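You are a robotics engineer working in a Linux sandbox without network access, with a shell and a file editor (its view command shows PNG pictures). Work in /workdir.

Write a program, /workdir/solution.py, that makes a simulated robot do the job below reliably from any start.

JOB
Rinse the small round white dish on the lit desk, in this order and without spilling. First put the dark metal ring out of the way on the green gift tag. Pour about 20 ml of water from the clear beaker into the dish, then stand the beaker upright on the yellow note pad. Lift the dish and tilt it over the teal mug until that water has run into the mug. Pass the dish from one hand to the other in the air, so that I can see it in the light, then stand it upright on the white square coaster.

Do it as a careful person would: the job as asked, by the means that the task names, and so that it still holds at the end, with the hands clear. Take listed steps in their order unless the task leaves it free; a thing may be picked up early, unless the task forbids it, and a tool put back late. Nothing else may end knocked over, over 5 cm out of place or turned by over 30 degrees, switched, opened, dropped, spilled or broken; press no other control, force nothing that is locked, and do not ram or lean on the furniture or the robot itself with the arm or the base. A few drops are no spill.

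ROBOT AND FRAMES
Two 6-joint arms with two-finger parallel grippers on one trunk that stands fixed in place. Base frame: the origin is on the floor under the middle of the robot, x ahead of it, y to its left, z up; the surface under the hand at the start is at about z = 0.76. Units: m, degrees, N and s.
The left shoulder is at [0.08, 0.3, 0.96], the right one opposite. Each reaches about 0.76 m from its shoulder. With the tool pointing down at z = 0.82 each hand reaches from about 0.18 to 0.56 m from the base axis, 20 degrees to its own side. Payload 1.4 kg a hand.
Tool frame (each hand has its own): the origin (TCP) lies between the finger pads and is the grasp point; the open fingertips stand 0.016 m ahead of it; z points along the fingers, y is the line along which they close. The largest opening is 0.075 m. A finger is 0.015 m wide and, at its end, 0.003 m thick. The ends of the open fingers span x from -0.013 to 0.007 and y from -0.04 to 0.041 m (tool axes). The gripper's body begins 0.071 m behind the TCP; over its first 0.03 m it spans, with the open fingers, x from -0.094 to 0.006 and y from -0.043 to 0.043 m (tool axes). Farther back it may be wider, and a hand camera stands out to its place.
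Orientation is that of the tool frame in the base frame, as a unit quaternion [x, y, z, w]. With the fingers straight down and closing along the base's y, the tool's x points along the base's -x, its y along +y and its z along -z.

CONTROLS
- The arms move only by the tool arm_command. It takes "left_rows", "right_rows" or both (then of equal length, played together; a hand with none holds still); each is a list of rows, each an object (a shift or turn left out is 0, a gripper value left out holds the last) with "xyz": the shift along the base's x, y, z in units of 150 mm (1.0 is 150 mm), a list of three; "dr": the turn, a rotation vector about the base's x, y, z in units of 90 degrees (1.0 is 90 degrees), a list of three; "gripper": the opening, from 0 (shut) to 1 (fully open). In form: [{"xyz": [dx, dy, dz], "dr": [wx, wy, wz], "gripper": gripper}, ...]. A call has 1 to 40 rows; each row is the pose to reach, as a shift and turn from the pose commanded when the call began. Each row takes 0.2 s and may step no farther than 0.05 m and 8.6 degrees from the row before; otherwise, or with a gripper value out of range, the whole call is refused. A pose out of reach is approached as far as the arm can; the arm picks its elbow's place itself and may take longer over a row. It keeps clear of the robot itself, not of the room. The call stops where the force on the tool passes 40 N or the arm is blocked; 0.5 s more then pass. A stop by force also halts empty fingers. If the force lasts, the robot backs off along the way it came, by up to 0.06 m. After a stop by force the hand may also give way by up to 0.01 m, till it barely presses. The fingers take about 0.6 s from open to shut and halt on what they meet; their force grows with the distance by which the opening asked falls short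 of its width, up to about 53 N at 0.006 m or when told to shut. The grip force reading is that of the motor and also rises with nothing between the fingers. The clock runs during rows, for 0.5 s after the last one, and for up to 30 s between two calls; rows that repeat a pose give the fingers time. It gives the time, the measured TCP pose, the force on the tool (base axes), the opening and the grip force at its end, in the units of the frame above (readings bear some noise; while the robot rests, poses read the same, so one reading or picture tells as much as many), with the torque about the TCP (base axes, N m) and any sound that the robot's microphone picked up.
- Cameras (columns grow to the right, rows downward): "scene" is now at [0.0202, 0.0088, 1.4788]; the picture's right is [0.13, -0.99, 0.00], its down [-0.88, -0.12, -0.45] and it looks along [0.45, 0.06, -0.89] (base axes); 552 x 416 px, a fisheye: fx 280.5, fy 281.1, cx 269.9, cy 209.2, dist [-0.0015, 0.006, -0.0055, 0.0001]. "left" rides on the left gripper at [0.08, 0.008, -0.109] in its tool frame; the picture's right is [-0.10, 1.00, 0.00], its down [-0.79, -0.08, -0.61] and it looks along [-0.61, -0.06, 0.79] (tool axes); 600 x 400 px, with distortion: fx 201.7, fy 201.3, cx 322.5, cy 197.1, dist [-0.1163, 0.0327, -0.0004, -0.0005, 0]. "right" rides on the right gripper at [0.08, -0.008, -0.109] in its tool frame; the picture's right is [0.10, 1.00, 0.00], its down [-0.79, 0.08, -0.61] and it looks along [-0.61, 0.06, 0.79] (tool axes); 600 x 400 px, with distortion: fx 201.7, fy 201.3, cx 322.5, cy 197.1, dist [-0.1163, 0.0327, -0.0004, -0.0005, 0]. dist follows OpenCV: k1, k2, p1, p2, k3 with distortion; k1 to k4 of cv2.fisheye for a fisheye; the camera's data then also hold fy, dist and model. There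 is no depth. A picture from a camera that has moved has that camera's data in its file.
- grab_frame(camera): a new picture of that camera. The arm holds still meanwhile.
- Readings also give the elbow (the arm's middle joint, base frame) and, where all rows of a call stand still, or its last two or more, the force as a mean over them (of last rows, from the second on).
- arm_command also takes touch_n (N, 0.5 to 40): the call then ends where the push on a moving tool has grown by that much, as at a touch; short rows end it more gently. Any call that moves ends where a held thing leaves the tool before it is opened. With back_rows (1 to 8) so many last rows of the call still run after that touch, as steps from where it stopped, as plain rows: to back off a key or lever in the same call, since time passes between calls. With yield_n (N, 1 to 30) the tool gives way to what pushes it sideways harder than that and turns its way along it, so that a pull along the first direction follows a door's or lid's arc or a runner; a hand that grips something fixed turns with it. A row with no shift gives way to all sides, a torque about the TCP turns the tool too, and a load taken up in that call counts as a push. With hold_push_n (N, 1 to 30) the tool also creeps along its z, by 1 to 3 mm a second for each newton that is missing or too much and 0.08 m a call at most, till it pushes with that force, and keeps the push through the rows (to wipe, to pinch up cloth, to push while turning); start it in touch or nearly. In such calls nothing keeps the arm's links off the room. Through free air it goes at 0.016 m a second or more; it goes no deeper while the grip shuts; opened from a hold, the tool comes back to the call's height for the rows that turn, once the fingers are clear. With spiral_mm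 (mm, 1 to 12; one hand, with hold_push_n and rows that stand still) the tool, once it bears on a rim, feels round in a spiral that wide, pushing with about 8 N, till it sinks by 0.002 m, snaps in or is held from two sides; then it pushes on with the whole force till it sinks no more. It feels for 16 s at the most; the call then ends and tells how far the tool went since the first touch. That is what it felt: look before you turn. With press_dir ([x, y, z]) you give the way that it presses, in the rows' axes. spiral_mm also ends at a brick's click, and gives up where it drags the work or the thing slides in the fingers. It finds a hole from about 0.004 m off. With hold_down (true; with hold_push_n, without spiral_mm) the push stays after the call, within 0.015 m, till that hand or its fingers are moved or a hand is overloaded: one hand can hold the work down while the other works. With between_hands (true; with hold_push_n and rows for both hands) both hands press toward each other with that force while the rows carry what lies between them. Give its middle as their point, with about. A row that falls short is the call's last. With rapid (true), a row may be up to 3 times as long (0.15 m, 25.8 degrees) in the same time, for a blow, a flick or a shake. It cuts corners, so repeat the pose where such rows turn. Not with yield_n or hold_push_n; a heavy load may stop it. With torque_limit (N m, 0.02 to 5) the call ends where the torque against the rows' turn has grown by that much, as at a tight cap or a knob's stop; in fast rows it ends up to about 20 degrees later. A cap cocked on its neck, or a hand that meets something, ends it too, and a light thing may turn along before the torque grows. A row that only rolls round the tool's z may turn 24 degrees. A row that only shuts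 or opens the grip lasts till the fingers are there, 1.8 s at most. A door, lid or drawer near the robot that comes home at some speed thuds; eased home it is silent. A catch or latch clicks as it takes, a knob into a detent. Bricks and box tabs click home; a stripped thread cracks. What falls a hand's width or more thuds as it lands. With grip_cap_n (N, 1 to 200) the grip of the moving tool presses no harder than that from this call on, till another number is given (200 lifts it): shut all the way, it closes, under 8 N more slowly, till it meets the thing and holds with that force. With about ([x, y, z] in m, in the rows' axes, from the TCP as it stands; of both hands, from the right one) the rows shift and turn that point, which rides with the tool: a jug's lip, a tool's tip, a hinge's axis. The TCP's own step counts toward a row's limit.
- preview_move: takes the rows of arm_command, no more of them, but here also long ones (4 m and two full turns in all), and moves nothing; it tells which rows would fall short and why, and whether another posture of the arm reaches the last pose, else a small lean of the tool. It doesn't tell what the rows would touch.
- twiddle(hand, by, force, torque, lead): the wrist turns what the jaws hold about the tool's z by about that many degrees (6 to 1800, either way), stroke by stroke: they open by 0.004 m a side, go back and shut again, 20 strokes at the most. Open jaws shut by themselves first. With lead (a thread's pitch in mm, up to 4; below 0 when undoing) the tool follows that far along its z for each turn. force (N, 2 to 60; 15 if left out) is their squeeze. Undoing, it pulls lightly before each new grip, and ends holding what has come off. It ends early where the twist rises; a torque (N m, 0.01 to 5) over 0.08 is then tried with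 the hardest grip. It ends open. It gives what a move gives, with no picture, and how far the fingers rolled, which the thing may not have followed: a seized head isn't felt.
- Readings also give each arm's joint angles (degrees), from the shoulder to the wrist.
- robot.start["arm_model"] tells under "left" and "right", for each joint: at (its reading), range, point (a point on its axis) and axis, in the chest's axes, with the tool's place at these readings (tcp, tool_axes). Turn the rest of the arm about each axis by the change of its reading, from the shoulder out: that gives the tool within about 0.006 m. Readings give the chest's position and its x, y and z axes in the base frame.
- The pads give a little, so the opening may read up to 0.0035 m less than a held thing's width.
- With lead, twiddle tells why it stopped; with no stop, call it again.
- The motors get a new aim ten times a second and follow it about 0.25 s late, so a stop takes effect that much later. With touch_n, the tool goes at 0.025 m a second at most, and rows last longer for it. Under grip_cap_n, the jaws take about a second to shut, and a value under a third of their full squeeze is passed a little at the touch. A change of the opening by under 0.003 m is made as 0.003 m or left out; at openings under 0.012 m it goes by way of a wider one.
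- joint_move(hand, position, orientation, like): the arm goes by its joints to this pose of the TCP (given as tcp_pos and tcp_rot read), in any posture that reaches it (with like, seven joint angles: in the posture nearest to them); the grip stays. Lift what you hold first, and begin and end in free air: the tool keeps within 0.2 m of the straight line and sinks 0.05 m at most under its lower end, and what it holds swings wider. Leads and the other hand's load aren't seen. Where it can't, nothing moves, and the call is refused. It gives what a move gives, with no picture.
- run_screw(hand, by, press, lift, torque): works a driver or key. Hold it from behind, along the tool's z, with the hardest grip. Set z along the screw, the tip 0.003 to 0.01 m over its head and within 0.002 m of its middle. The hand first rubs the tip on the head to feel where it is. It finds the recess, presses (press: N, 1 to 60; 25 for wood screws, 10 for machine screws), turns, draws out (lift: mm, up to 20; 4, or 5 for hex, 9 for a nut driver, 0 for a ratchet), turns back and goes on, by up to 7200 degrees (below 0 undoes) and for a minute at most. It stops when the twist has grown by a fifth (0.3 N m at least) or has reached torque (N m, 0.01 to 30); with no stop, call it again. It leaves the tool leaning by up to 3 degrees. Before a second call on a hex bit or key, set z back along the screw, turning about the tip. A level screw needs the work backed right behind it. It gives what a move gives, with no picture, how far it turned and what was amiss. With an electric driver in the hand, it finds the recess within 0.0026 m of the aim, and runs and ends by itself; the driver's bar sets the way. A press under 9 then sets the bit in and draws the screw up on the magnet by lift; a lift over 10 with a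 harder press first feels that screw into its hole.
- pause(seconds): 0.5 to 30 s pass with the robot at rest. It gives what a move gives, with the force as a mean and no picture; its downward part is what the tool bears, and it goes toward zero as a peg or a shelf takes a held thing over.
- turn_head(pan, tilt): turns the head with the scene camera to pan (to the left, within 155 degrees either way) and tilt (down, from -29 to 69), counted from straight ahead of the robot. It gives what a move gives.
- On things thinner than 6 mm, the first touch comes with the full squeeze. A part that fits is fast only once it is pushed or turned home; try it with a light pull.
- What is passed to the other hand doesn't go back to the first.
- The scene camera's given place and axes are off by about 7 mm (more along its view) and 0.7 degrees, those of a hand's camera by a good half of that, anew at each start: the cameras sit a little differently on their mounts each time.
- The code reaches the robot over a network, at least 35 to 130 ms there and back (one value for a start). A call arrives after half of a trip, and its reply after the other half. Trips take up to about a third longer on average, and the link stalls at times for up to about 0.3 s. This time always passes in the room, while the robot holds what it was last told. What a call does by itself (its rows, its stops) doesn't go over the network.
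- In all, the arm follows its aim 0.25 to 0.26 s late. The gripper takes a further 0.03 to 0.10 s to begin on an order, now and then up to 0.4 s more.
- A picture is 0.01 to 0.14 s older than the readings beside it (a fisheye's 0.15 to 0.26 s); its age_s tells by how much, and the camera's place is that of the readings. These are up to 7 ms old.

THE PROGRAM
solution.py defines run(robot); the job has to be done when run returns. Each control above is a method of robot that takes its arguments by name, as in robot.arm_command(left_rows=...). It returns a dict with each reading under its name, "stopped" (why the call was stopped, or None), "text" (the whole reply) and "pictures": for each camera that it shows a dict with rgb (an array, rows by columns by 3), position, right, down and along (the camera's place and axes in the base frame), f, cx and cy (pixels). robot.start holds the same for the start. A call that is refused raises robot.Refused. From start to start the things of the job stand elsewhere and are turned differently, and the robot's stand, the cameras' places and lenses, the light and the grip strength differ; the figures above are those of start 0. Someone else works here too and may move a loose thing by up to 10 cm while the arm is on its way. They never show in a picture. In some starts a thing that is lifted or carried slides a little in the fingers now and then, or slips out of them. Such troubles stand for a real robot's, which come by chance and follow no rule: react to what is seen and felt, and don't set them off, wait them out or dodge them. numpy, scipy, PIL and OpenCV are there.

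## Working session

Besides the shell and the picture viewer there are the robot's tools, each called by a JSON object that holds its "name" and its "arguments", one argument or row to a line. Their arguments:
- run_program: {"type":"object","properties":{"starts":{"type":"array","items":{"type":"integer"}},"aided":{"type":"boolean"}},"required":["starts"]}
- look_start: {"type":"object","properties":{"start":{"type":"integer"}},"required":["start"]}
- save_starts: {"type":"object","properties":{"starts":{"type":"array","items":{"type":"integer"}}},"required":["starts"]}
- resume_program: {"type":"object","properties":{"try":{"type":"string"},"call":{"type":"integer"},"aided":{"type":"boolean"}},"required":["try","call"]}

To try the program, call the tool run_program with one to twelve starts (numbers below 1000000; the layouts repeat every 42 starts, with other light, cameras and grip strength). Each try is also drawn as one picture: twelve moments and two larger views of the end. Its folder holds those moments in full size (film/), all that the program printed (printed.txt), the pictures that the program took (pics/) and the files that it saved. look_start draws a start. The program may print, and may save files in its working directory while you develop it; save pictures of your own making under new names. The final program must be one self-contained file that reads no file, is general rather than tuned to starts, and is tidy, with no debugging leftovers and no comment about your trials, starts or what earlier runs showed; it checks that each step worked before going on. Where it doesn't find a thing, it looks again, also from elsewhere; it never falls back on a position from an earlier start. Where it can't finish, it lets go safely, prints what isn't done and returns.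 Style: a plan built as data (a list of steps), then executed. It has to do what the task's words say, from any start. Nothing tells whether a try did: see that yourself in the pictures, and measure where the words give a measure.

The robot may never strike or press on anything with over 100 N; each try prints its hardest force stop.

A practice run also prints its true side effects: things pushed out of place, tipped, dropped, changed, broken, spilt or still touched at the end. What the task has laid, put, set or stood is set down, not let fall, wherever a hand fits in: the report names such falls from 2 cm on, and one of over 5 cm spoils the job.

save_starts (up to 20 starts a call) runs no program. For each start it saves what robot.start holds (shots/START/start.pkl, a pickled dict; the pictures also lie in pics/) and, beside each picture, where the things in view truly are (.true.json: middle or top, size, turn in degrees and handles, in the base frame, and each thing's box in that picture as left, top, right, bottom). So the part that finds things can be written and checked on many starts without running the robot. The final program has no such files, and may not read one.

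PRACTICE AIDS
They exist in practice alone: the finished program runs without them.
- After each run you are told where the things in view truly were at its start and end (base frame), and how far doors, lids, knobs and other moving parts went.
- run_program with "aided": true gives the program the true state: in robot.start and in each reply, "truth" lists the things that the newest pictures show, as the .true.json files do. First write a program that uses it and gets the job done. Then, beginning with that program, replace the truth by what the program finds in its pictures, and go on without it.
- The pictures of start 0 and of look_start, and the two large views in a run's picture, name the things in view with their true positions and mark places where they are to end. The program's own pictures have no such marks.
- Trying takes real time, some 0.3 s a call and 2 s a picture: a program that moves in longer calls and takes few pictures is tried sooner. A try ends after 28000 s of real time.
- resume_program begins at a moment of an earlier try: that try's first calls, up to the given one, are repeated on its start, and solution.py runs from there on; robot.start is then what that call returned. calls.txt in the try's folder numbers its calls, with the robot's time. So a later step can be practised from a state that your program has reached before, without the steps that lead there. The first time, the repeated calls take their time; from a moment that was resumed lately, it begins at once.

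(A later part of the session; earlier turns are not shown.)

```bash
cd /workdir; cat src/p4*.py src/p5*.py
```

```text
# ----------------------------------------------------------------------------
# The arms and what they must keep clear of
# ----------------------------------------------------------------------------

UPPER_ARM, FOREARM, WRIST_LINK, FOREARM_BEND, STRETCHED = 0.264, 0.2522, 0.074, 13.76, 0.514
WRIST_IN_TOOL = vec(-0.044, 0, -0.1663)
JOINT_LOW, JOINT_HIGH = vec(-80, -60, 22, -88, 2, -118), vec(100, 118, 175, 88, 178, 118)

PLATE = (vec(-0.15, -0.43, 0.85), vec(0.137, 0.43, 0.895))
FURNITURE = {  # boxes, from the front right corner of the desk
    "desk": ((-0.008, 0.0, 0.0), (0.55, 1.7, DESK_Z)),
    "knobs": ((-0.04, 0.0, 0.0), (0.0, 1.7, 0.70)),
    "side wall": ((0.205, 0.003, DESK_Z), (0.55, 0.035, 1.3)),
    "switch": ((0.225, 0.03, 0.85), (0.26, 0.05, 0.885)),
    "back wall": ((0.51, -1.0, 0.0), (0.7, 1.7, 2.0)),
    "hutch": ((0.205, 0.0, 1.21), (0.55, 1.7, 2.0)),
    "printer": ((0.255, 0.392, DESK_Z), (0.49, 0.725, 0.912)),
    "tray": ((0.047, 0.445, DESK_Z), (0.26, 0.678, 0.787)),
    "sheet": ((0.16, 0.49, 0.8), (0.26, 0.625, 0.87)),
    "screen": ((0.1, 0.85, DESK_Z), (0.55, 1.7, 1.21)),
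    "side table": ((-0.3, -1.2, 0.0), (0.55, -0.1, 0.765)),
    "office things": ((0.0, -1.2, DESK_Z), (0.55, -0.28, 0.86)),
    "files": ((-0.3, -1.2, DESK_Z), (0.55, -0.55, 1.05)),
}


def shoulder(hand):
    return vec(0.06, 0.3 * MIRROR[hand], 0.96)


def arm_frames(hand, q):
    """Tool poses, and points and axes of the six joints, for rows of joint angles."""
    q, side = np.atleast_2d(q), -MIRROR[hand]
    yaw = about(UP, side * q[:, 0])

    def pitched(angle):
        return yaw @ about(EY, angle)

    link = pitched(q[:, 1] + q[:, 2] + q[:, 3])
    R = link @ about(EX, side * (q[:, 4] - 90)) @ about(UP, side * q[:, 5])
    upper = shoulder(hand) + 0.02 * yaw[:, :, 0]
    elbow = upper + UPPER_ARM * pitched(q[:, 1])[:, :, 2]
    lower = elbow + FOREARM * pitched(q[:, 1] + q[:, 2] - FOREARM_BEND)[:, :, 2]
    wrist = lower + WRIST_LINK * link[:, :, 2]
    points = np.stack([upper - 0.02 * yaw[:, :, 0], upper, elbow, lower, wrist, wrist], 1)
    axes = np.stack([side * yaw[:, :, 2]] + [yaw[:, :, 1]] * 3 + [side * link[:, :, 0], side * R[:, :, 2]], 1)
    return pose(wrist - R @ WRIST_IN_TOOL, R), points, axes


def joints_for(hand, poses):
    """Joint angles for tool poses, and the degrees or mm left to the nearest limit (below 0: out of reach)."""
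    poses, side = np.asarray(poses).reshape(-1, 4, 4), -MIRROR[hand]
    R = poses[:, :3, :3]
    wrist = poses[:, :3, 3] + R @ WRIST_IN_TOOL - shoulder(hand)
    yaw = np.degrees(np.arctan2(wrist[:, 1], wrist[:, 0]))
    M = about(UP, -yaw) @ R
    swing = -np.degrees(np.arcsin(np.clip(M[:, 1, 2], -1, 1)))
    pitch = np.arctan2(M[:, 0, 2], M[:, 2, 2]) % (2 * np.pi)
    roll = np.degrees(np.arctan2(M[:, 1, 0], M[:, 1, 1]))
    out = np.hypot(wrist[:, 0], wrist[:, 1]) - 0.02 - WRIST_LINK * np.sin(pitch)
    high = wrist[:, 2] - WRIST_LINK * np.cos(pitch)
    cosine = (out ** 2 + high ** 2 - UPPER_ARM ** 2 - FOREARM ** 2) / (2 * UPPER_ARM * FOREARM)
    bend = np.arccos(np.clip(cosine, -1, 1))
    lift = np.degrees(np.arctan2(out, high) - np.arctan2(FOREARM * np.sin(bend), UPPER_ARM + FOREARM * np.cos(bend)))
    elbow = np.degrees(bend) + FOREARM_BEND
    q = np.c_[side * yaw, lift, elbow, np.degrees(pitch) - lift - elbow, 90 + side * swing, side * roll]
    slack = np.minimum(q - JOINT_LOW, JOINT_HIGH - q).min(1)
    return q, np.minimum(slack, 1000 * (STRETCHED - np.hypot(out, high)))


def hand_balls(hand, gap):
    """Balls (x, y, z, radius; tool axes) that fill the hand. The fingers' come first."""
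    finger = [(0.001, 0.002, 0.012, 0.005), (-0.009, 0.002, 0.011, 0.005), (0.0, 0.004, -0.008, 0.006),
              (-0.024, 0.004, -0.007, 0.006), (-0.004, 0.009, -0.033, 0.011), (-0.024, 0.009, -0.033, 0.011),
              (-0.044, 0.008, -0.033, 0.009), (-0.008, 0.014, -0.056, 0.015), (-0.04, 0.014, -0.056, 0.015),
              (-0.072, 0.012, -0.056, 0.013)]
    balls = [(x, side * (gap / 2 + y), z, r) for x, y, z, r in finger for side in (1, -1)]
    balls += [(x, y, -0.086, 0.018) for x in (-0.01, -0.044, -0.078) for y in (-0.031, 0, 0.031)]
    balls += [(-0.044, 0, -0.115, 0.035), (-0.044, 0, -0.145, 0.035)]
    balls += [(x, 0, -0.133, 0.013) for x in (0.005, 0.035, 0.06)] + [(0.087, 0.008 * MIRROR[hand], -0.118, 0.021)]
    return np.array(balls)


FINGER_BALLS, TIP_BALLS = 20, 8


def load_balls(name, in_tool):
    foot, top, height = ROUND[name]
    rings = [circle(foot + (top - foot) * s - 0.002, 0.002 + s * (height - 0.004), FULL_TURN[::4])
             for s in np.linspace(0, 1, 2 + int(height / 0.035))]
    points = carry(in_tool, np.vstack(rings))
    return np.c_[points, np.full(len(points), 0.003)]


def arm_balls(hand, q, in_tool):
    """Middles (rows, balls, 3) and radii of the balls that fill an arm, starting with `in_tool`."""
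    T, points, axes = arm_frames(hand, q)
    upper, elbow, lower, wrist = (points[:, i] for i in (1, 2, 3, 4))
    links = [(wrist, 0.038), (wrist + MIRROR[hand] * 0.04 * axes[:, 4], 0.036), (lower, 0.045), (elbow, 0.062)]
    links += [(elbow + (lower - elbow) * s, 0.045) for s in (0.3, 0.55, 0.78)]
    links += [(upper + (elbow - upper) * s, 0.042) for s in (0.5, 0.75)]
    middles = np.einsum("kij,nj->kni", T[:, :3, :3], in_tool[:, :3]) + T[:, None, :3, 3]
    return (np.concatenate([middles, np.stack([m for m, _ in links], 1)], 1),
            np.r_[in_tool[:, 3], [r for _, r in links]])


def box_distance(points, low, high):
    beyond = np.maximum(low - points, points - high)
    return np.linalg.norm(np.maximum(beyond, 0), axis=-1) + np.minimum(beyond.max(-1), 0)


def can_distance(points, foot, radius, height):
    local = points - foot
    beyond = np.stack([np.hypot(local[..., 0], local[..., 1]) - radius, np.abs(local[..., 2] - height / 2) - height / 2], -1)
    return np.linalg.norm(np.maximum(beyond, 0), axis=-1) + np.minimum(beyond.max(-1), 0)


class Room:
    """Where the furniture and the things stand, and where each arm is."""

    def __init__(self):
        self.corner = None
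        self.things = {}
        self.handle = None
        self.arms = {}

    def place(self, name):
        return self.things[name][:3, 3].copy()

    def supposing(self, **changes):
        """A copy with some things elsewhere (None: lifted off the desk)."""
        other = Room()
        other.corner, other.handle, other.arms = self.corner, self.handle, dict(self.arms)
        other.things = {name: T for name, T in {**self.things, **changes}.items() if T is not None}
        return other

    def clearance(self, hand, q, gap, load=None, target=(), low=False, partner=False):
        """Least distance from the arm and its load to anything else, for rows of joint angles.

        Fingers and load may touch the `target` things; with `low`, fingertips and load may come
        near the desk top; with `partner`, near the other hand.
        """
        balls = hand_balls(hand, gap)
        index = np.arange(len(balls))
        working, lowest = index < FINGER_BALLS, index < TIP_BALLS
        if load is not None:
            carried = load_balls(*load)
            balls = np.vstack([balls, carried])
            working, lowest = (np.r_[flags, np.ones(len(carried), bool)] for flags in (working, lowest))
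        middles, radii = arm_balls(hand, q, balls)
        working, lowest = (np.r_[flags, np.zeros(len(radii) - len(flags), bool)] for flags in (working, lowest))
        distance = box_distance(middles, *PLATE)
        for name, (near, far) in FURNITURE.items():
            d = box_distance(middles, self.corner + near, self.corner + far)
            distance = np.minimum(distance, d + (lowest * 0.03 if low and name == "desk" else 0))
        for name, T in self.things.items():
            if name in ROUND:
                d = can_distance(middles, T[:3, 3], *ROUND[name][1:])
            elif name == "pad":
                d = box_distance(carry(inverse(T), middles), flat_corners(name)[2] * vec(1, 1, 0), flat_corners(name)[0])
            else:
                continue
            if name == "mug":
                d = np.minimum(d, self.handle_distance(middles))
            distance = np.minimum(distance, np.where(working & (name in target), 1.0, d))
        for other, (other_middles, other_radii) in self.arms.items():
            if other != hand:
                squares = (middles ** 2).sum(-1)[..., None] + (other_middles ** 2).sum(-1) - 2 * middles @ other_middles.T
                d = (np.sqrt(np.maximum(squares, 0)) - other_radii).min(-1)
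                distance = np.minimum(distance, d + (0.005 if partner else -0.01))
        return (distance - radii).min(1)

    def handle_distance(self, points):
        foot = self.place("mug") + 0.02 * UP
        if self.handle is None:
            return can_distance(points, foot, 0.078, 0.068)
        return np.minimum(*[can_distance(points, foot + r * heading_vec(self.handle), 0.014, 0.068) for r in (0.048, 0.066)])


def leg_poses(hand, A, B, level):
    """Poses from A to B: on a straight line if `level`, else as the joints turn evenly."""
    shift, rotation = difference(A, B)
    if level:
        n = int(max(np.linalg.norm(shift) / 0.012, np.linalg.norm(rotation) / 4)) + 1
        shares = np.arange(1, n + 1) / n
        return pose(A[:3, 3] + np.outer(shares, shift), about(rotation, shares) @ A[:3, :3])
    qa, qb = joints_for(hand, [A, B])[0]
    n = int(max(np.linalg.norm(shift) / 0.012, np.abs(qb - qa).max() / 3)) + 1
    return arm_frames(hand, qa + np.outer(np.arange(1, n + 1) / n, qb - qa))[0]


def find_path(room, hand, start, goal, gap, load=None, level=False, wanted=0.03, **near):
    """The best of several ways from start to goal, and the least room that it leaves."""
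    rng = np.random.default_rng(0)
    at_ends = room.clearance(hand, joints_for(hand, [start, goal])[0], gap, load, **near)

    def judged(stops):
        stops = [start] + stops + [goal]
        if len(stops) > 2 and joints_for(hand, stops[1:-1])[1].min() < 3:
            return None
        path = np.concatenate([leg_poses(hand, a, b, level) for a, b in zip(stops, stops[1:])])
        q, slack = joints_for(hand, path)
        if slack.min() < min(0.0, joints_for(hand, [start, goal])[1].min()) - 1 or np.abs(np.diff(q, axis=0)).max(initial=0) > 25:
            return None
        steps = np.linalg.norm(np.diff(np.vstack([start[None, :3, 3], path[:, :3, 3]]), axis=0), axis=1)
        gone = np.cumsum(steps)
        needed = np.minimum(wanted, np.minimum(at_ends[0] + 0.25 * gone, at_ends[1] + 0.25 * (gone[-1] - gone)))
        free = room.clearance(hand, q, gap, load, **near)
        lack = max((needed - free).max() - 0.002, 0)
        return 40 * lack + gone[-1] + 0.002 * len(path), lack, path, free.min()

    def drawn_in(T, back, rise):
        inward = unit((shoulder(hand) - T[:3, 3]) * vec(1, 1, 0))
        return shifted(T, back * inward + rise * UP)

    ways = [[]]
    for back, rise in itertools.product((0.0, 0.05, 0.11), (0.04, 0.08, 0.13)):
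        a, b = drawn_in(start, back, rise), drawn_in(goal, back, rise)
        ways += [[a], [b], [a, b], [drawn_in(between(start, goal, 0.5), back, rise)]]
    best = judged([])
    for attempt in range(5):
        if best is not None and best[1] == 0:
            break
        found = [f for f in map(judged, ways) if f is not None] + ([best] if best else [])
        best = min(found, key=lambda f: f[0], default=None)
        ways = [[shifted(drawn_in(T, rng.uniform(0, 0.2), rng.uniform(0, 0.2)), rng.normal(0, 0.03, 3))
                 for T in ([start, goal] if i % 3 else [start, between(start, goal, 0.5), goal])] for i in range(40)]
    return (None, -1.0) if best is None else best[2:]


# ----------------------------------------------------------------------------
# Finding things in pictures
# ----------------------------------------------------------------------------

TINTS = {  # ranges of log(green / red) and log(blue / green)
    "tag": ((0.2, 1.2), (-1.2, -0.33)), "mug": ((0.15, 1.5), (-0.3, 0.3)), "pad": ((-0.24, 0.1), (-2.0, -0.36)),
    "coaster": ((-0.24, 0.1), (-0.38, 0.1)), "dish": ((-0.26, 0.1), (-0.36, 0.1)), "beaker": ((-0.3, 0.1), (-0.3, 0.15)),
}
WORK_AREA = (vec(0.0, 0.0), vec(0.45, 0.44))  # on the desk, from its front right corner
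DESK_EDGES = (  # corners, a point on the brighter side and the step in shade, from the same corner
    (((-0.0075, 0.6), (-0.0075, -0.001)), (0.2, 0.3), 0.2),
    (((-0.0075, -0.001), (0.19, -0.001)), (0.2, 0.3), 0.4),
    (((0.0485, 0.67), (0.0485, 0.4465), (0.2565, 0.4465)), (0.15, 0.55), 0.45),
    (((0.2565, 0.44), (0.2565, 0.394), (0.48, 0.394)), (0.35, 0.5), 0.5),
)
SEEN_WELL = 0.42


def face_points(name, eye):
    """Points of a thing that show its colour from `eye` (in the thing's frame), however it is turned."""
    if name in FLAT:
        width, _, thickness = FLAT[name]
        return np.vstack([circle(r * width, thickness, FULL_TURN[::4]) for r in (0.25, 0.42)])
    if name == "dish":
        return circle(0.034, 0.02, FULL_TURN[::2])
    foot, _, height = ROUND[name]
    facing = np.arctan2(eye[1], eye[0]) + np.linspace(-0.9, 0.9, 6)
    return np.vstack([circle(foot, s * height, facing) for s in (0.15, 0.35, 0.55, 0.75)])


def tint_share(view, name, points):
    """For rows of points, the share of the visible ones that has the thing's colour."""
    uv = view.pixels(points)
    seen = view.visible(uv)
    ratios = np.diff(view.sample(view.log, uv), axis=-1)
    low, high = np.array(TINTS[name]).T
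    fits = ((ratios > low) & (ratios < high)).all(-1)
    return (fits * seen).sum(-1) / np.maximum(seen.sum(-1), 0.3 * seen.shape[-1])


def find_thing(view, name, T, shifts, turns=(0,), doubt=(0.01, 0.01, 0, 0, 0, 0)):
    """Looks for a thing at these shifts and turns from pose T. Gives its pose, a score and the covariance."""
    tint = np.ones(len(shifts))
    if name in TINTS:
        faces = carry(T, face_points(name, carry(inverse(T), view.eye)))
        tint = np.minimum(tint_share(view, name, faces + shifts[:, None]) / 0.8, 1)
    likely = np.argsort(-tint)[:1500] if name in TINTS else np.arange(len(shifts))
    likely = likely[tint[likely] > 0.3]
    if not len(likely):
        return T, 0.0, None
    tries = []
    for angle in turns:
        turned = turned_about(T, T[:3, 3], angle * UP)
        scores = search_outline(view, outlines_of(name, carry(inverse(turned), view.eye)), turned, shifts[likely]) * tint[likely]
        tries.append((scores.max(), shifted(turned, shifts[likely[scores.argmax()]]), tint[likely[scores.argmax()]]))
    _, best, best_tint = max(tries, key=lambda t: t[0])
    found, fit, covariance = fit_outline([view], lambda eye: outlines_of(name, eye), best, doubt, (3, 2, 1.5, 1.5))
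    return found, fit * best_tint, covariance


def find_on_desk(view, name, corner, z=DESK_Z):
    """Searches the whole work area."""
    near, far = WORK_AREA
    shifts = grid(*[span(half, 0.004) for half in (far - near) / 2], [0])
    T = pose([*(corner[:2] + (near + far) / 2), z])
    if name not in FLAT:
        return find_thing(view, name, T, shifts)
    turns = np.arange(0, 180 if name == "tag" else 90, 7.5)
    return find_thing(view, name, T, shifts, turns, (0.01, 0.01, 0, 0, 0, 8))


def find_handle(view, mug):
    """The heading of the mug's handle; where none shows, it is behind the mug."""
    view = view.copy()
    view.hide(carry(mug, solid_points("mug")), 1)
    bow = np.array([(0.056, 0, 0.082), (0.066, 0, 0.076), (0.071, 0, 0.066), (0.072, 0, 0.055), (0.069, 0, 0.044), (0.06, 0, 0.033)])
    headings = np.arange(0, 360, 4)
    uv = view.pixels(mug[:3, 3] + np.einsum("kij,nj->kni", about(UP, headings), bow))
    teal, seen = view.sample(view.shade("green"), uv), view.visible(uv)
    scores = (np.clip((teal + 0.05) / 0.2, -1, 1) * seen).sum(1)
    scores = sum(np.roll(scores, k) for k in (-1, 0, 1)) / 3
    return float(headings[scores.argmax()]) if scores.max() > 0.5 else heading_of(mug[:3, 3] - view.eye)


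def find_desk(view):
    """The shift of the furniture (to the desk's front right corner, on the floor), and a score."""
    outlines = [Outline.polyline(np.c_[corners, np.full(len(corners), DESK_Z)], vec(*inner, DESK_Z), "white", contrast, 0.01)
                for corners, inner, contrast in DESK_EDGES]
    guess = pose(vec(0.4, -0.25, 0))
    shifts = grid(span(0.2, 0.006), span(0.25, 0.006), [0])
    guess = shifted(guess, shifts[search_outline(view, outlines, guess, shifts, 2.5).argmax()])
    shifts = grid(span(0.024, 0.003), span(0.018, 0.003), span(0.03, 0.006))
    guess = shifted(guess, shifts[search_outline(view, outlines, guess, shifts, 1.5).argmax()])
    found, fit, _ = fit_outline([view], lambda eye: outlines, guess, (0.01, 0.01, 0.01, 0, 0, 0), (3, 2, 1.5))
    return found[:3, 3], fit


def unhidden(view, room, name, place=None):
    """The view with all that is covered which may stand between the camera and this thing."""
    view = view.copy()
    for other, T in room.things.items():
        away = T[:3, 3] - view.eye
        if other == name or other not in ROUND or away @ view.pose[:3, 2] < 0.03 or (name, other) == ("dish", "ring"):
            continue
        if (name, other) == ("ring", "dish"):
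            foot, top, height = ROUND["dish"]
            near = np.arctan2(-away[1], -away[0]) + np.linspace(-0.55, 0.55, 5)
            if -away[2] < 1.2 * np.hypot(*away[:2]):
                view.hide(carry(pose(T[:3, 3]), np.vstack([circle(top, height, near), circle(top, 0, near)])), 1)
        elif place is None or name in FLAT or np.hypot(*away[:2]) < np.hypot(*(place - view.eye)[:2]):
            view.hide(carry(T, solid_points(other)), 1)
    return view
```

```bash
cd /workdir; cat src/p6*.py src/p7*.py
```

```text
# ----------------------------------------------------------------------------
# Where the hands truly are: a Kalman filter over the arms' errors and the things' places
# ----------------------------------------------------------------------------

ARM_ERRORS = (  # usual value and spread
    ((0,) * 6, (0.5, 0.5, 0.5, 1.6, 1.3, 3.2)),  # zero of each joint
    ((0, 0.06, 0.1, 0.3, 0, 0), (0.01, 0.05, 0.1, 0.3, 0.6, 0.6)),  # give of each joint per N m
    ((0,) * 6, (0.6,) * 6),  # gain of each joint
    ((-0.2, -1.2), (0.3, 0.4)),  # lean of the shoulder
    ((0, 0, -0.003), (0.009, 0.008, 0.003)),  # shift of the shoulder
    ((0,) * 6, (0.001,) * 3 + (0.4,) * 3),  # pose of the tool on the wrist
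    ((0,) * 6, (0.0014, 0.0014, 0.0011, 0.2, 0.2, 0.22)),  # what holds near one posture only
)
USUAL, SPREAD = (np.concatenate(part) for part in zip(*ARM_ERRORS))
THINGS = ("mug", "dish", "beaker", "ring", "pad", "tag", "coaster")


def error_terms(hand, q, nearness):
    """For rows of joint angles: how each of ARM_ERRORS shifts and turns the tool (rows, 6, errors)."""
    T, points, axes = arm_frames(hand, q)
    R, tcp, ones = T[:, :3, :3], T[:, None, :3, 3], np.ones((len(T), 1, 1))

    def swings(lines, through):
        return np.concatenate([np.radians(np.cross(lines, tcp - through)), lines], -1).transpose(0, 2, 1)

    masses = ((0.75, points[:, 2], 1), (0.6, points[:, 3], 2), (0.5, points[:, 4], 3), (0.76, tcp[:, 0] + R @ vec(-0.034, 0, -0.1), 5))
    torque = sum((np.cross(at[:, None] - points, -9.81 * mass * UP) * axes).sum(-1) * (np.arange(6) <= last) for mass, at, last in masses)
    J = swings(axes, points)
    on_wrist = np.block([[R, 0 * R], [0 * R, R]])
    return np.concatenate([J, J * torque[:, None], J * np.radians(q - vec(40, 30, 100, 20, 90, 0))[:, None],
                           swings(ones * np.eye(3)[:2], points[:, :1]), ones * np.eye(6)[:, :3], on_wrist,
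                           np.reshape(nearness, (-1, 1, 1)) * ones * np.eye(6)], -1)


def displaced(poses, errors):
    return pose(poses[:, :3, 3] + errors[:, :3], turn(errors[:, 3:]) @ poses[:, :3, :3])


class Belief:
    def __init__(self):
        n = len(USUAL)
        self.part = {hand: slice(i * n, (i + 1) * n) for i, hand in enumerate(HANDS)}
        self.part.update({name: slice(2 * n + 2 * i, 2 * n + 2 * i + 2) for i, name in enumerate(THINGS)})
        self.mean = np.r_[USUAL, USUAL, np.zeros(2 * len(THINGS))]
        self.covariance = np.diag(np.r_[SPREAD, SPREAD, np.ones(2 * len(THINGS))] ** 2)
        self.last_seen = {hand: np.zeros(6) for hand in HANDS}

    def nearness(self, hand, q):
        return np.exp(-np.sum(((q - self.last_seen[hand]) / 45) ** 2, axis=-1))

    def terms(self, hand, read):
        """The error of the tool at these read poses, as a linear map of the mean."""
        q = np.clip(joints_for(hand, read)[0], JOINT_LOW, JOINT_HIGH)
        terms = np.zeros((len(q), 6, len(self.mean)))
        terms[:, :, self.part[hand]] = error_terms(hand, q, self.nearness(hand, q))
        return terms

    def as_true(self, hand, read):
        return displaced(read, self.terms(hand, read) @ self.mean)

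    def as_read(self, hand, true):
        read = true
        for _ in range(2):
            read = displaced(true, -self.terms(hand, read) @ self.mean)
        return read

    def fade(self, indices, keep, spread):
        self.mean[indices] *= keep
        self.covariance[indices] *= keep
        self.covariance[:, indices] *= keep
        self.covariance[indices, indices] += np.diag((1 - keep ** 2) * spread ** 2)

    def arrive(self, hand, read):
        """Before a look: forgets what held only near the posture of the last one."""
        q, end = joints_for(hand, read)[0][0], self.part[hand].stop
        self.fade(slice(end - 6, end), 0.9 * self.nearness(hand, q), SPREAD[-6:])
        self.last_seen[hand] = q

    def put(self, name, place, spread):
        self.fade(self.part[name], 0.0, np.full(2, spread))
        self.mean[self.part[name]] = place[:2]

    def learn(self, rows, surprise, noise, gate=np.inf):
        """Takes in a measurement, unless it is more than `gate` spreads off what was expected."""
        doubt = rows @ self.covariance @ rows.T + noise
        if surprise @ np.linalg.solve(doubt, surprise) > gate ** 2:
            return False
        gain = self.covariance @ rows.T @ np.linalg.inv(doubt)
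        self.mean += gain @ surprise
        self.covariance -= gain @ doubt @ gain.T
        return True


# ----------------------------------------------------------------------------
# Moving a hand and looking with it
# ----------------------------------------------------------------------------

FRICTION_LAG = vec(0.13, 0.58, 0.34, 0.24, 0.24, 0.24)  # degrees by which each joint trails its command
JOINT_GIVE = vec(0.72, 0.72, 0.72, 2.9, 2.9, 2.9)  # degrees per N m
MASS = {"ring": 0.02, "beaker": 0.29, "dish": 0.07}
BRISK, CAREFUL, SLOW = (0.036, 7.0), (0.018, 4.5), (0.007, 2.5)  # m and degrees a row


class Setback(Exception):
    """Something is not as the step expects it."""


def paced(path, pace):
    """Poses along the path, one a row, with a gentle start and stop."""
    steps = [max(np.linalg.norm(shift) / pace[0], np.linalg.norm(rotation) / pace[1], 1e-6)
             for shift, rotation in map(difference, path[:-1], path[1:])]
    marks = np.r_[0, np.cumsum(steps)]
    count = int(np.ceil(marks[-1])) + 3
    speeds = np.minimum(np.minimum(np.arange(count) + 1, count - np.arange(count)) / 4, 1)
    places = np.interp(np.cumsum(speeds) / speeds.sum() * marks[-1], marks, np.arange(len(path)))
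    legs = np.minimum(places.astype(int), len(path) - 2)
    return np.array([between(path[i], path[i + 1], place - i) for i, place in zip(legs, places)])


class Hand:
    def __init__(self, job, name):
        self.job, self.name = job, name
        self.command, self.bias = self.read, np.zeros(6)
        self.way, self.lead, self.borne = np.zeros(6), np.zeros(6), 0.0
        self.load = None
        self.given_mount = inverse(self.read) @ View(job.robot.start["pictures"][name]).pose
        self.mount = self.given_mount

    def reading(self, what):
        return self.job.readings[f"{self.name}_{what}"]

    @property
    def read(self):
        return pose(self.reading("tcp_pos"), Rotation.from_quat(self.reading("tcp_rot")).as_matrix())

    @property
    def pose(self):
        return self.job.belief.as_true(self.name, self.read[None])[0]

    @property
    def gap(self):
        return float(self.reading("finger_gap"))

    @property
    def held(self):
        """The pose of what the hand holds."""
        return self.pose @ self.load[1]

    def joints(self, poses):
        return joints_for(self.name, self.job.belief.as_read(self.name, np.reshape(poses, (-1, 4, 4))))

    def balls(self):
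        in_tool = hand_balls(self.name, self.gap)
        if self.load:
            in_tool = np.vstack([in_tool, load_balls(*self.load)])
        middles, radii = arm_balls(self.name, joints_for(self.name, self.pose)[0], in_tool)
        return middles[0], radii

    def send(self, commands, gap=None, **options):
        """Plays commanded poses as rows, cutting steps that are too long."""
        poses, last = [], self.command
        for T in commands:
            shift, rotation = difference(last, T)
            parts = int(max(np.linalg.norm(shift) / 0.048, np.linalg.norm(rotation) / 8.3)) + 1
            poses += [between(last, T, (k + 1) / parts) for k in range(parts)]
            last = T
        grip = {} if gap is None else {"gripper": float(np.clip(gap / WIDEST, 0, 1))}
        for first in range(0, len(poses), 40):
            batch = poses[first:first + 40]
            rows = [{"xyz": (shift / 0.15).tolist(), "dr": (rotation / 90).tolist(), **grip}
                    for shift, rotation in (difference(self.command, T) for T in batch)]
            stopped = self.job.call("arm_command", **{f"{self.name}_rows": rows}, **options)["stopped"]
            self.command = batch[-1]
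            if stopped or np.linalg.norm(difference(self.command, self.read)[0]) > 0.04:
                self.command, self.bias = self.read, np.zeros(6)
                raise Setback(f"the {self.name} arm was stopped: {stopped or 'it fell short'}")

    def droop(self, q):
        """Degrees by which the joints would give under each kg of the load, for rows of joint angles."""
        if not self.load:
            return np.zeros_like(q)
        T, points, axes = arm_frames(self.name, q)
        middle = T[:, :3] @ self.load[1] @ vec(0, 0, 0.4 * ROUND[self.load[0]][2], 1)
        return JOINT_GIVE * (np.cross(middle[:, None] - points, -9.81 * UP) * axes).sum(-1)

    def drive(self, poses, learn=0.6, bearing=True, **options):
        """Goes through true poses, leading each joint by as much as friction and load hold it back."""
        wanted = np.clip(self.joints(poses)[0], JOINT_LOW + 1, JOINT_HIGH - 1)
        wanted = np.vstack([wanted, wanted[-1]])
        mass = MASS[self.load[0]] if self.load and bearing else 0.0
        start = at = joints_for(self.name, self.read)[0][0]
        commands = []
        for q, droop in zip(wanted, self.droop(wanted)):
            moves = np.abs(q - at) > 0.1
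            self.way, at = np.where(moves, np.sign(q - at), self.way), np.where(moves, q, at)
            self.lead += 0.6 * (self.way * FRICTION_LAG - self.lead)
            self.borne += 0.5 * (mass - self.borne)
            commands.append(q + self.bias + self.lead - self.borne * droop)
        self.send(arm_frames(self.name, np.clip(commands, JOINT_LOW + 0.2, JOINT_HIGH - 0.2))[0], **options)
        short = wanted[-1] - joints_for(self.name, self.read)[0][0]
        self.bias = np.clip(self.bias + learn * short * (at != start), -1.5, 1.5)
        note("drive", self.name, self.job.readings["clock"], "to", poses[-1][:3, 3], "off", *show_off(self.pose, poses[-1]), "bias", self.bias.round(2), "gap", self.gap)  # DEV

    def follow(self, path, pace, **options):
        self.drive(paced([self.pose, *path], pace), **options)

    def line(self, goal, pace=CAREFUL, **options):
        self.follow([goal], pace, **options)

    def settle(self, goal, within=0.0016, tries=2, learn=0.6):
        for _ in range(tries):
            shift, rotation = difference(self.pose, goal)
            if np.linalg.norm(shift) < within and np.linalg.norm(rotation) < 0.8:
                return
            self.line(goal, SLOW, learn=learn)

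    def go(self, goal, pace=BRISK, gap=None, level=False, **near):
        """Finds a free way to the goal and takes it."""
        width = self.gap if gap is None else max(gap, self.gap)
        path, free = find_path(self.job.room_now(), self.name, self.pose, goal, width, self.load, level, **near)
        note("path", self.name, "free %.3f" % free)  # DEV
        if path is None:
            raise Setback(f"the {self.name} hand has no free way")
        self.follow(path, pace, gap=gap)

    def grip(self, gap, rows=2, **options):
        self.send([self.command] * rows, gap, **options)
        note("grip", self.name, gap, "->", self.gap, self.reading("finger_force"), self.pose[:3, 3], self.reading("force"))  # DEV

    def snapshot(self):
        """A picture, with the tool's read pose when it was taken."""
        view = self.job.picture(self.name)
        return view, view.pose @ inverse(self.given_mount)

    def calibrate(self, views):
        """Finds how the camera sits on the hand, from the open fingers in its pictures."""
        views = [view.copy() for view in views]
        for view in views:
            view.pose = self.given_mount
        outlines = finger_outlines(self.name, self.gap)
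        shifts = grid(*[span(0.0135, 0.0015)] * 3)
        scores = sum(search_outline(view, outlines, np.eye(4), shifts) for view in views)
        fingers, fit, _ = fit_outline(views, lambda eye: outlines, pose(shifts[scores.argmax()]), [0.004] * 3 + [0.3] * 3)
        self.mount = inverse(fingers) @ self.given_mount
        note("mount", self.name, (fingers[:3, 3] * 1000).round(1), rotvec_of(fingers[:3, :3]).round(2), "fit %.2f" % fit)  # DEV
        return fit

    def aimed(self, view, read):
        view.pose = self.job.belief.as_true(self.name, read[None])[0] @ self.mount
        return view

    def look(self, snapshot=None):
        """Takes a picture and learns from the furniture's edges how the hand is truly turned."""
        belief = self.job.belief
        view, self.seen_from = snapshot or self.snapshot()
        belief.arrive(self.name, self.seen_from)
        tool = self.aimed(view, self.seen_from).pose @ inverse(self.mount)
        hide_hand(view, tool, self.name, self.gap)
        view.hide_balls(*self.job.other(self).balls())
        bare = unhidden(view, self.job.room_now(), None)
        for name, T in self.job.room.things.items():
            if name in FLAT:
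                bare.hide(carry(T, 1.2 * solid_points(name)))
        if self.load:
            bare.hide(carry(tool @ self.load[1], solid_points(self.load[0])), 6)
        rows = belief.terms(self.name, self.seen_from)[0, 3:]
        doubt = max(np.sqrt(np.diag(rows @ belief.covariance @ rows.T).max()), 0.6)
        R, covariance = bare.room_turn(1.5 * doubt)
        took = belief.learn(rows, rotvec_of(R), 3 * covariance + 0.08 ** 2 * np.eye(3), gate=5)
        note("look", self.name, "turn", rotvec_of(R).round(2), "sd", np.sqrt(np.diag(covariance)).round(2), "doubt %.1f" % doubt, took)  # DEV
        self.view = self.aimed(view, self.seen_from)

    def spot(self, name, reach=0.021):
        """Finds a thing near its known place in the last picture, and learns from where it shows."""
        belief, room = self.job.belief, self.job.room_now()
        expected = room.things[name]
        view = unhidden(self.view, room, name, expected[:3, 3])
        if self.load:
            view.hide(carry(view.pose @ inverse(self.mount) @ self.load[1], solid_points(self.load[0])))
        shifts = grid(span(reach, 0.0015), span(reach, 0.0015), span(0.004, 0.004))
        doubt = (0.008, 0.008, 0.008, 0, 0, 3 * (name in FLAT))
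        found, score, covariance = find_thing(view, name, expected, shifts, (-4, 0, 4) if name in FLAT else (0,), doubt)
        keep(self.name + "_" + name, view, [(name, expected, (255, 255, 0)), (name, found)], self)  # DEV
        note("spot", self.name, name, "score %.2f" % score, "off", ((found[:3, 3] - expected[:3, 3]) * 1000).round(1), "sd", None if covariance is None else (np.sqrt(np.diag(covariance)[:3]) * 1000).round(1))  # DEV
        if score < SEEN_WELL:
            return False
        terms = belief.terms(self.name, self.seen_from)[0]
        lever = found[:3, 3] - (view.pose @ inverse(self.mount))[:3, 3]
        rows = -terms[:3] - np.radians(np.cross(terms[3:].T, lever)).T
        rows[:2, belief.part[name]] += np.eye(2)
        sight = found[:3, 3] - view.eye
        noise = 3 * covariance[:3, :3] + 0.012 ** 2 * np.outer(sight, sight) + 0.0004 ** 2 * np.eye(3)
        if not belief.learn(rows, found[:3, 3] - expected[:3, 3], noise, gate=4):
            note("moved", name)  # DEV
            belief.put(name, expected[:3, 3], 0.03)
            belief.learn(rows, found[:3, 3] - expected[:3, 3], noise)
        room.things[name][:3, :3] = found[:3, :3]
        self.aimed(self.view, self.seen_from)
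        return True


# ----------------------------------------------------------------------------
# The robot and what it knows of the desk
# ----------------------------------------------------------------------------

HEAD_AIMS = ((0, 55), (12, 50), (-12, 60))


def parked(name):
    return pose(vec(0.27, 0.36 * MIRROR[name], 0.97), tool_axes(0, 55))


class Job:
    def __init__(self, robot):
        self.robot, self.readings = robot, robot.start
        self.belief, self.room = Belief(), Room()
        self.left, self.right = self.hands = [Hand(self, name) for name in HANDS]
        self.head = None
        self.plans = {}

    def call(self, control, **arguments):
        self.readings = getattr(self.robot, control)(**arguments)
        return self.readings

    def picture(self, camera):
        return View(self.robot.grab_frame(camera=camera)["pictures"][camera])

    def other(self, hand):
        return self.right if hand is self.left else self.left

    def holder(self, name):
        return next((hand for hand in self.hands if hand.load and hand.load[0] == name), None)

    def room_now(self):
        for name, T in self.room.things.items():
            T[:2, 3] = self.belief.mean[self.belief.part[name]]
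        self.room.arms = {hand.name: hand.balls() for hand in self.hands}
        return self.room

    def place(self, name):
        return self.room_now().place(name)

    def put(self, name, T, spread):
        self.room.things[name] = T.copy()
        self.belief.put(name, T[:3, 3], spread)

    def aim_head(self, aim):
        """Turns the head, and sets its camera right by the furniture."""
        self.call("turn_head", pan=aim[0], tilt=aim[1])
        self.call("pause", seconds=0.5)
        self.head = pose(), np.zeros(3)
        view = self.overview()
        R, _ = view.room_turn(1.0)
        view.pose[:3, :3] = R @ view.pose[:3, :3]
        corner, fit = find_desk(view)
        note("desk", corner, "fit %.2f" % fit, rotvec_of(R))  # DEV
        if fit < 0.4:
            return None
        if self.room.corner is None:
            self.room.corner = corner * vec(1, 1, 0)
        self.head = pose(R=R), self.room.corner - corner
        view.pose[:3, 3] += self.head[1]
        return view

    def overview(self):
        view = self.picture("scene")
        view.pose = pose(view.eye + self.head[1], self.head[0][:3, :3] @ view.pose[:3, :3])
        for hand in self.hands:
            view.hide_balls(*hand.balls())
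        return view

    def survey(self, view=None):
        """Checks all loose things from the head. Gives the names of those that moved and of those not seen."""
        view, room, moved, unseen = view or self.overview(), self.room_now(), [], []
        for name in THINGS:
            if self.holder(name):
                continue
            known = room.things.get(name)
            found, score = known, 0.0
            if known is not None:
                part = unhidden(view, room, name, known[:3, 3])
                found, score, _ = find_thing(part, name, known, grid(span(0.012, 0.002), span(0.012, 0.002), [0]))
                if score < SEEN_WELL and part.visible(part.pixels(carry(known, solid_points(name)))).mean() < 0.6:
                    unseen.append(name)
                    continue
            if score < SEEN_WELL:
                found, score = self.search(view, name)
            note("survey", name, "score %.2f" % score, found[:3, 3], "" if known is None else ((found - known)[:2, 3] * 1000).round())  # DEV
            if score < SEEN_WELL:
                unseen.append(name)
            elif known is None or np.linalg.norm((found - known)[:2, 3]) > 0.01:
                self.put(name, found, 0.0025)
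                moved.append(name)
                if name == "mug":
                    room.handle = find_handle(view, found)
        keep("scene", view, list(room.things.items()))  # DEV
        return moved, unseen

    def search(self, view, name):
        room = self.room
        if name == "ring" and "dish" in room.things:
            in_dish = pose(room.place("dish") + RING_SEAT * UP)
            found, score, _ = find_thing(view, name, in_dish, grid(span(0.008, 0.002), span(0.008, 0.002), [0]))
            if score > SEEN_WELL:
                return found, score
        return find_on_desk(unhidden(view, room, name), name, room.corner)[:2]
```

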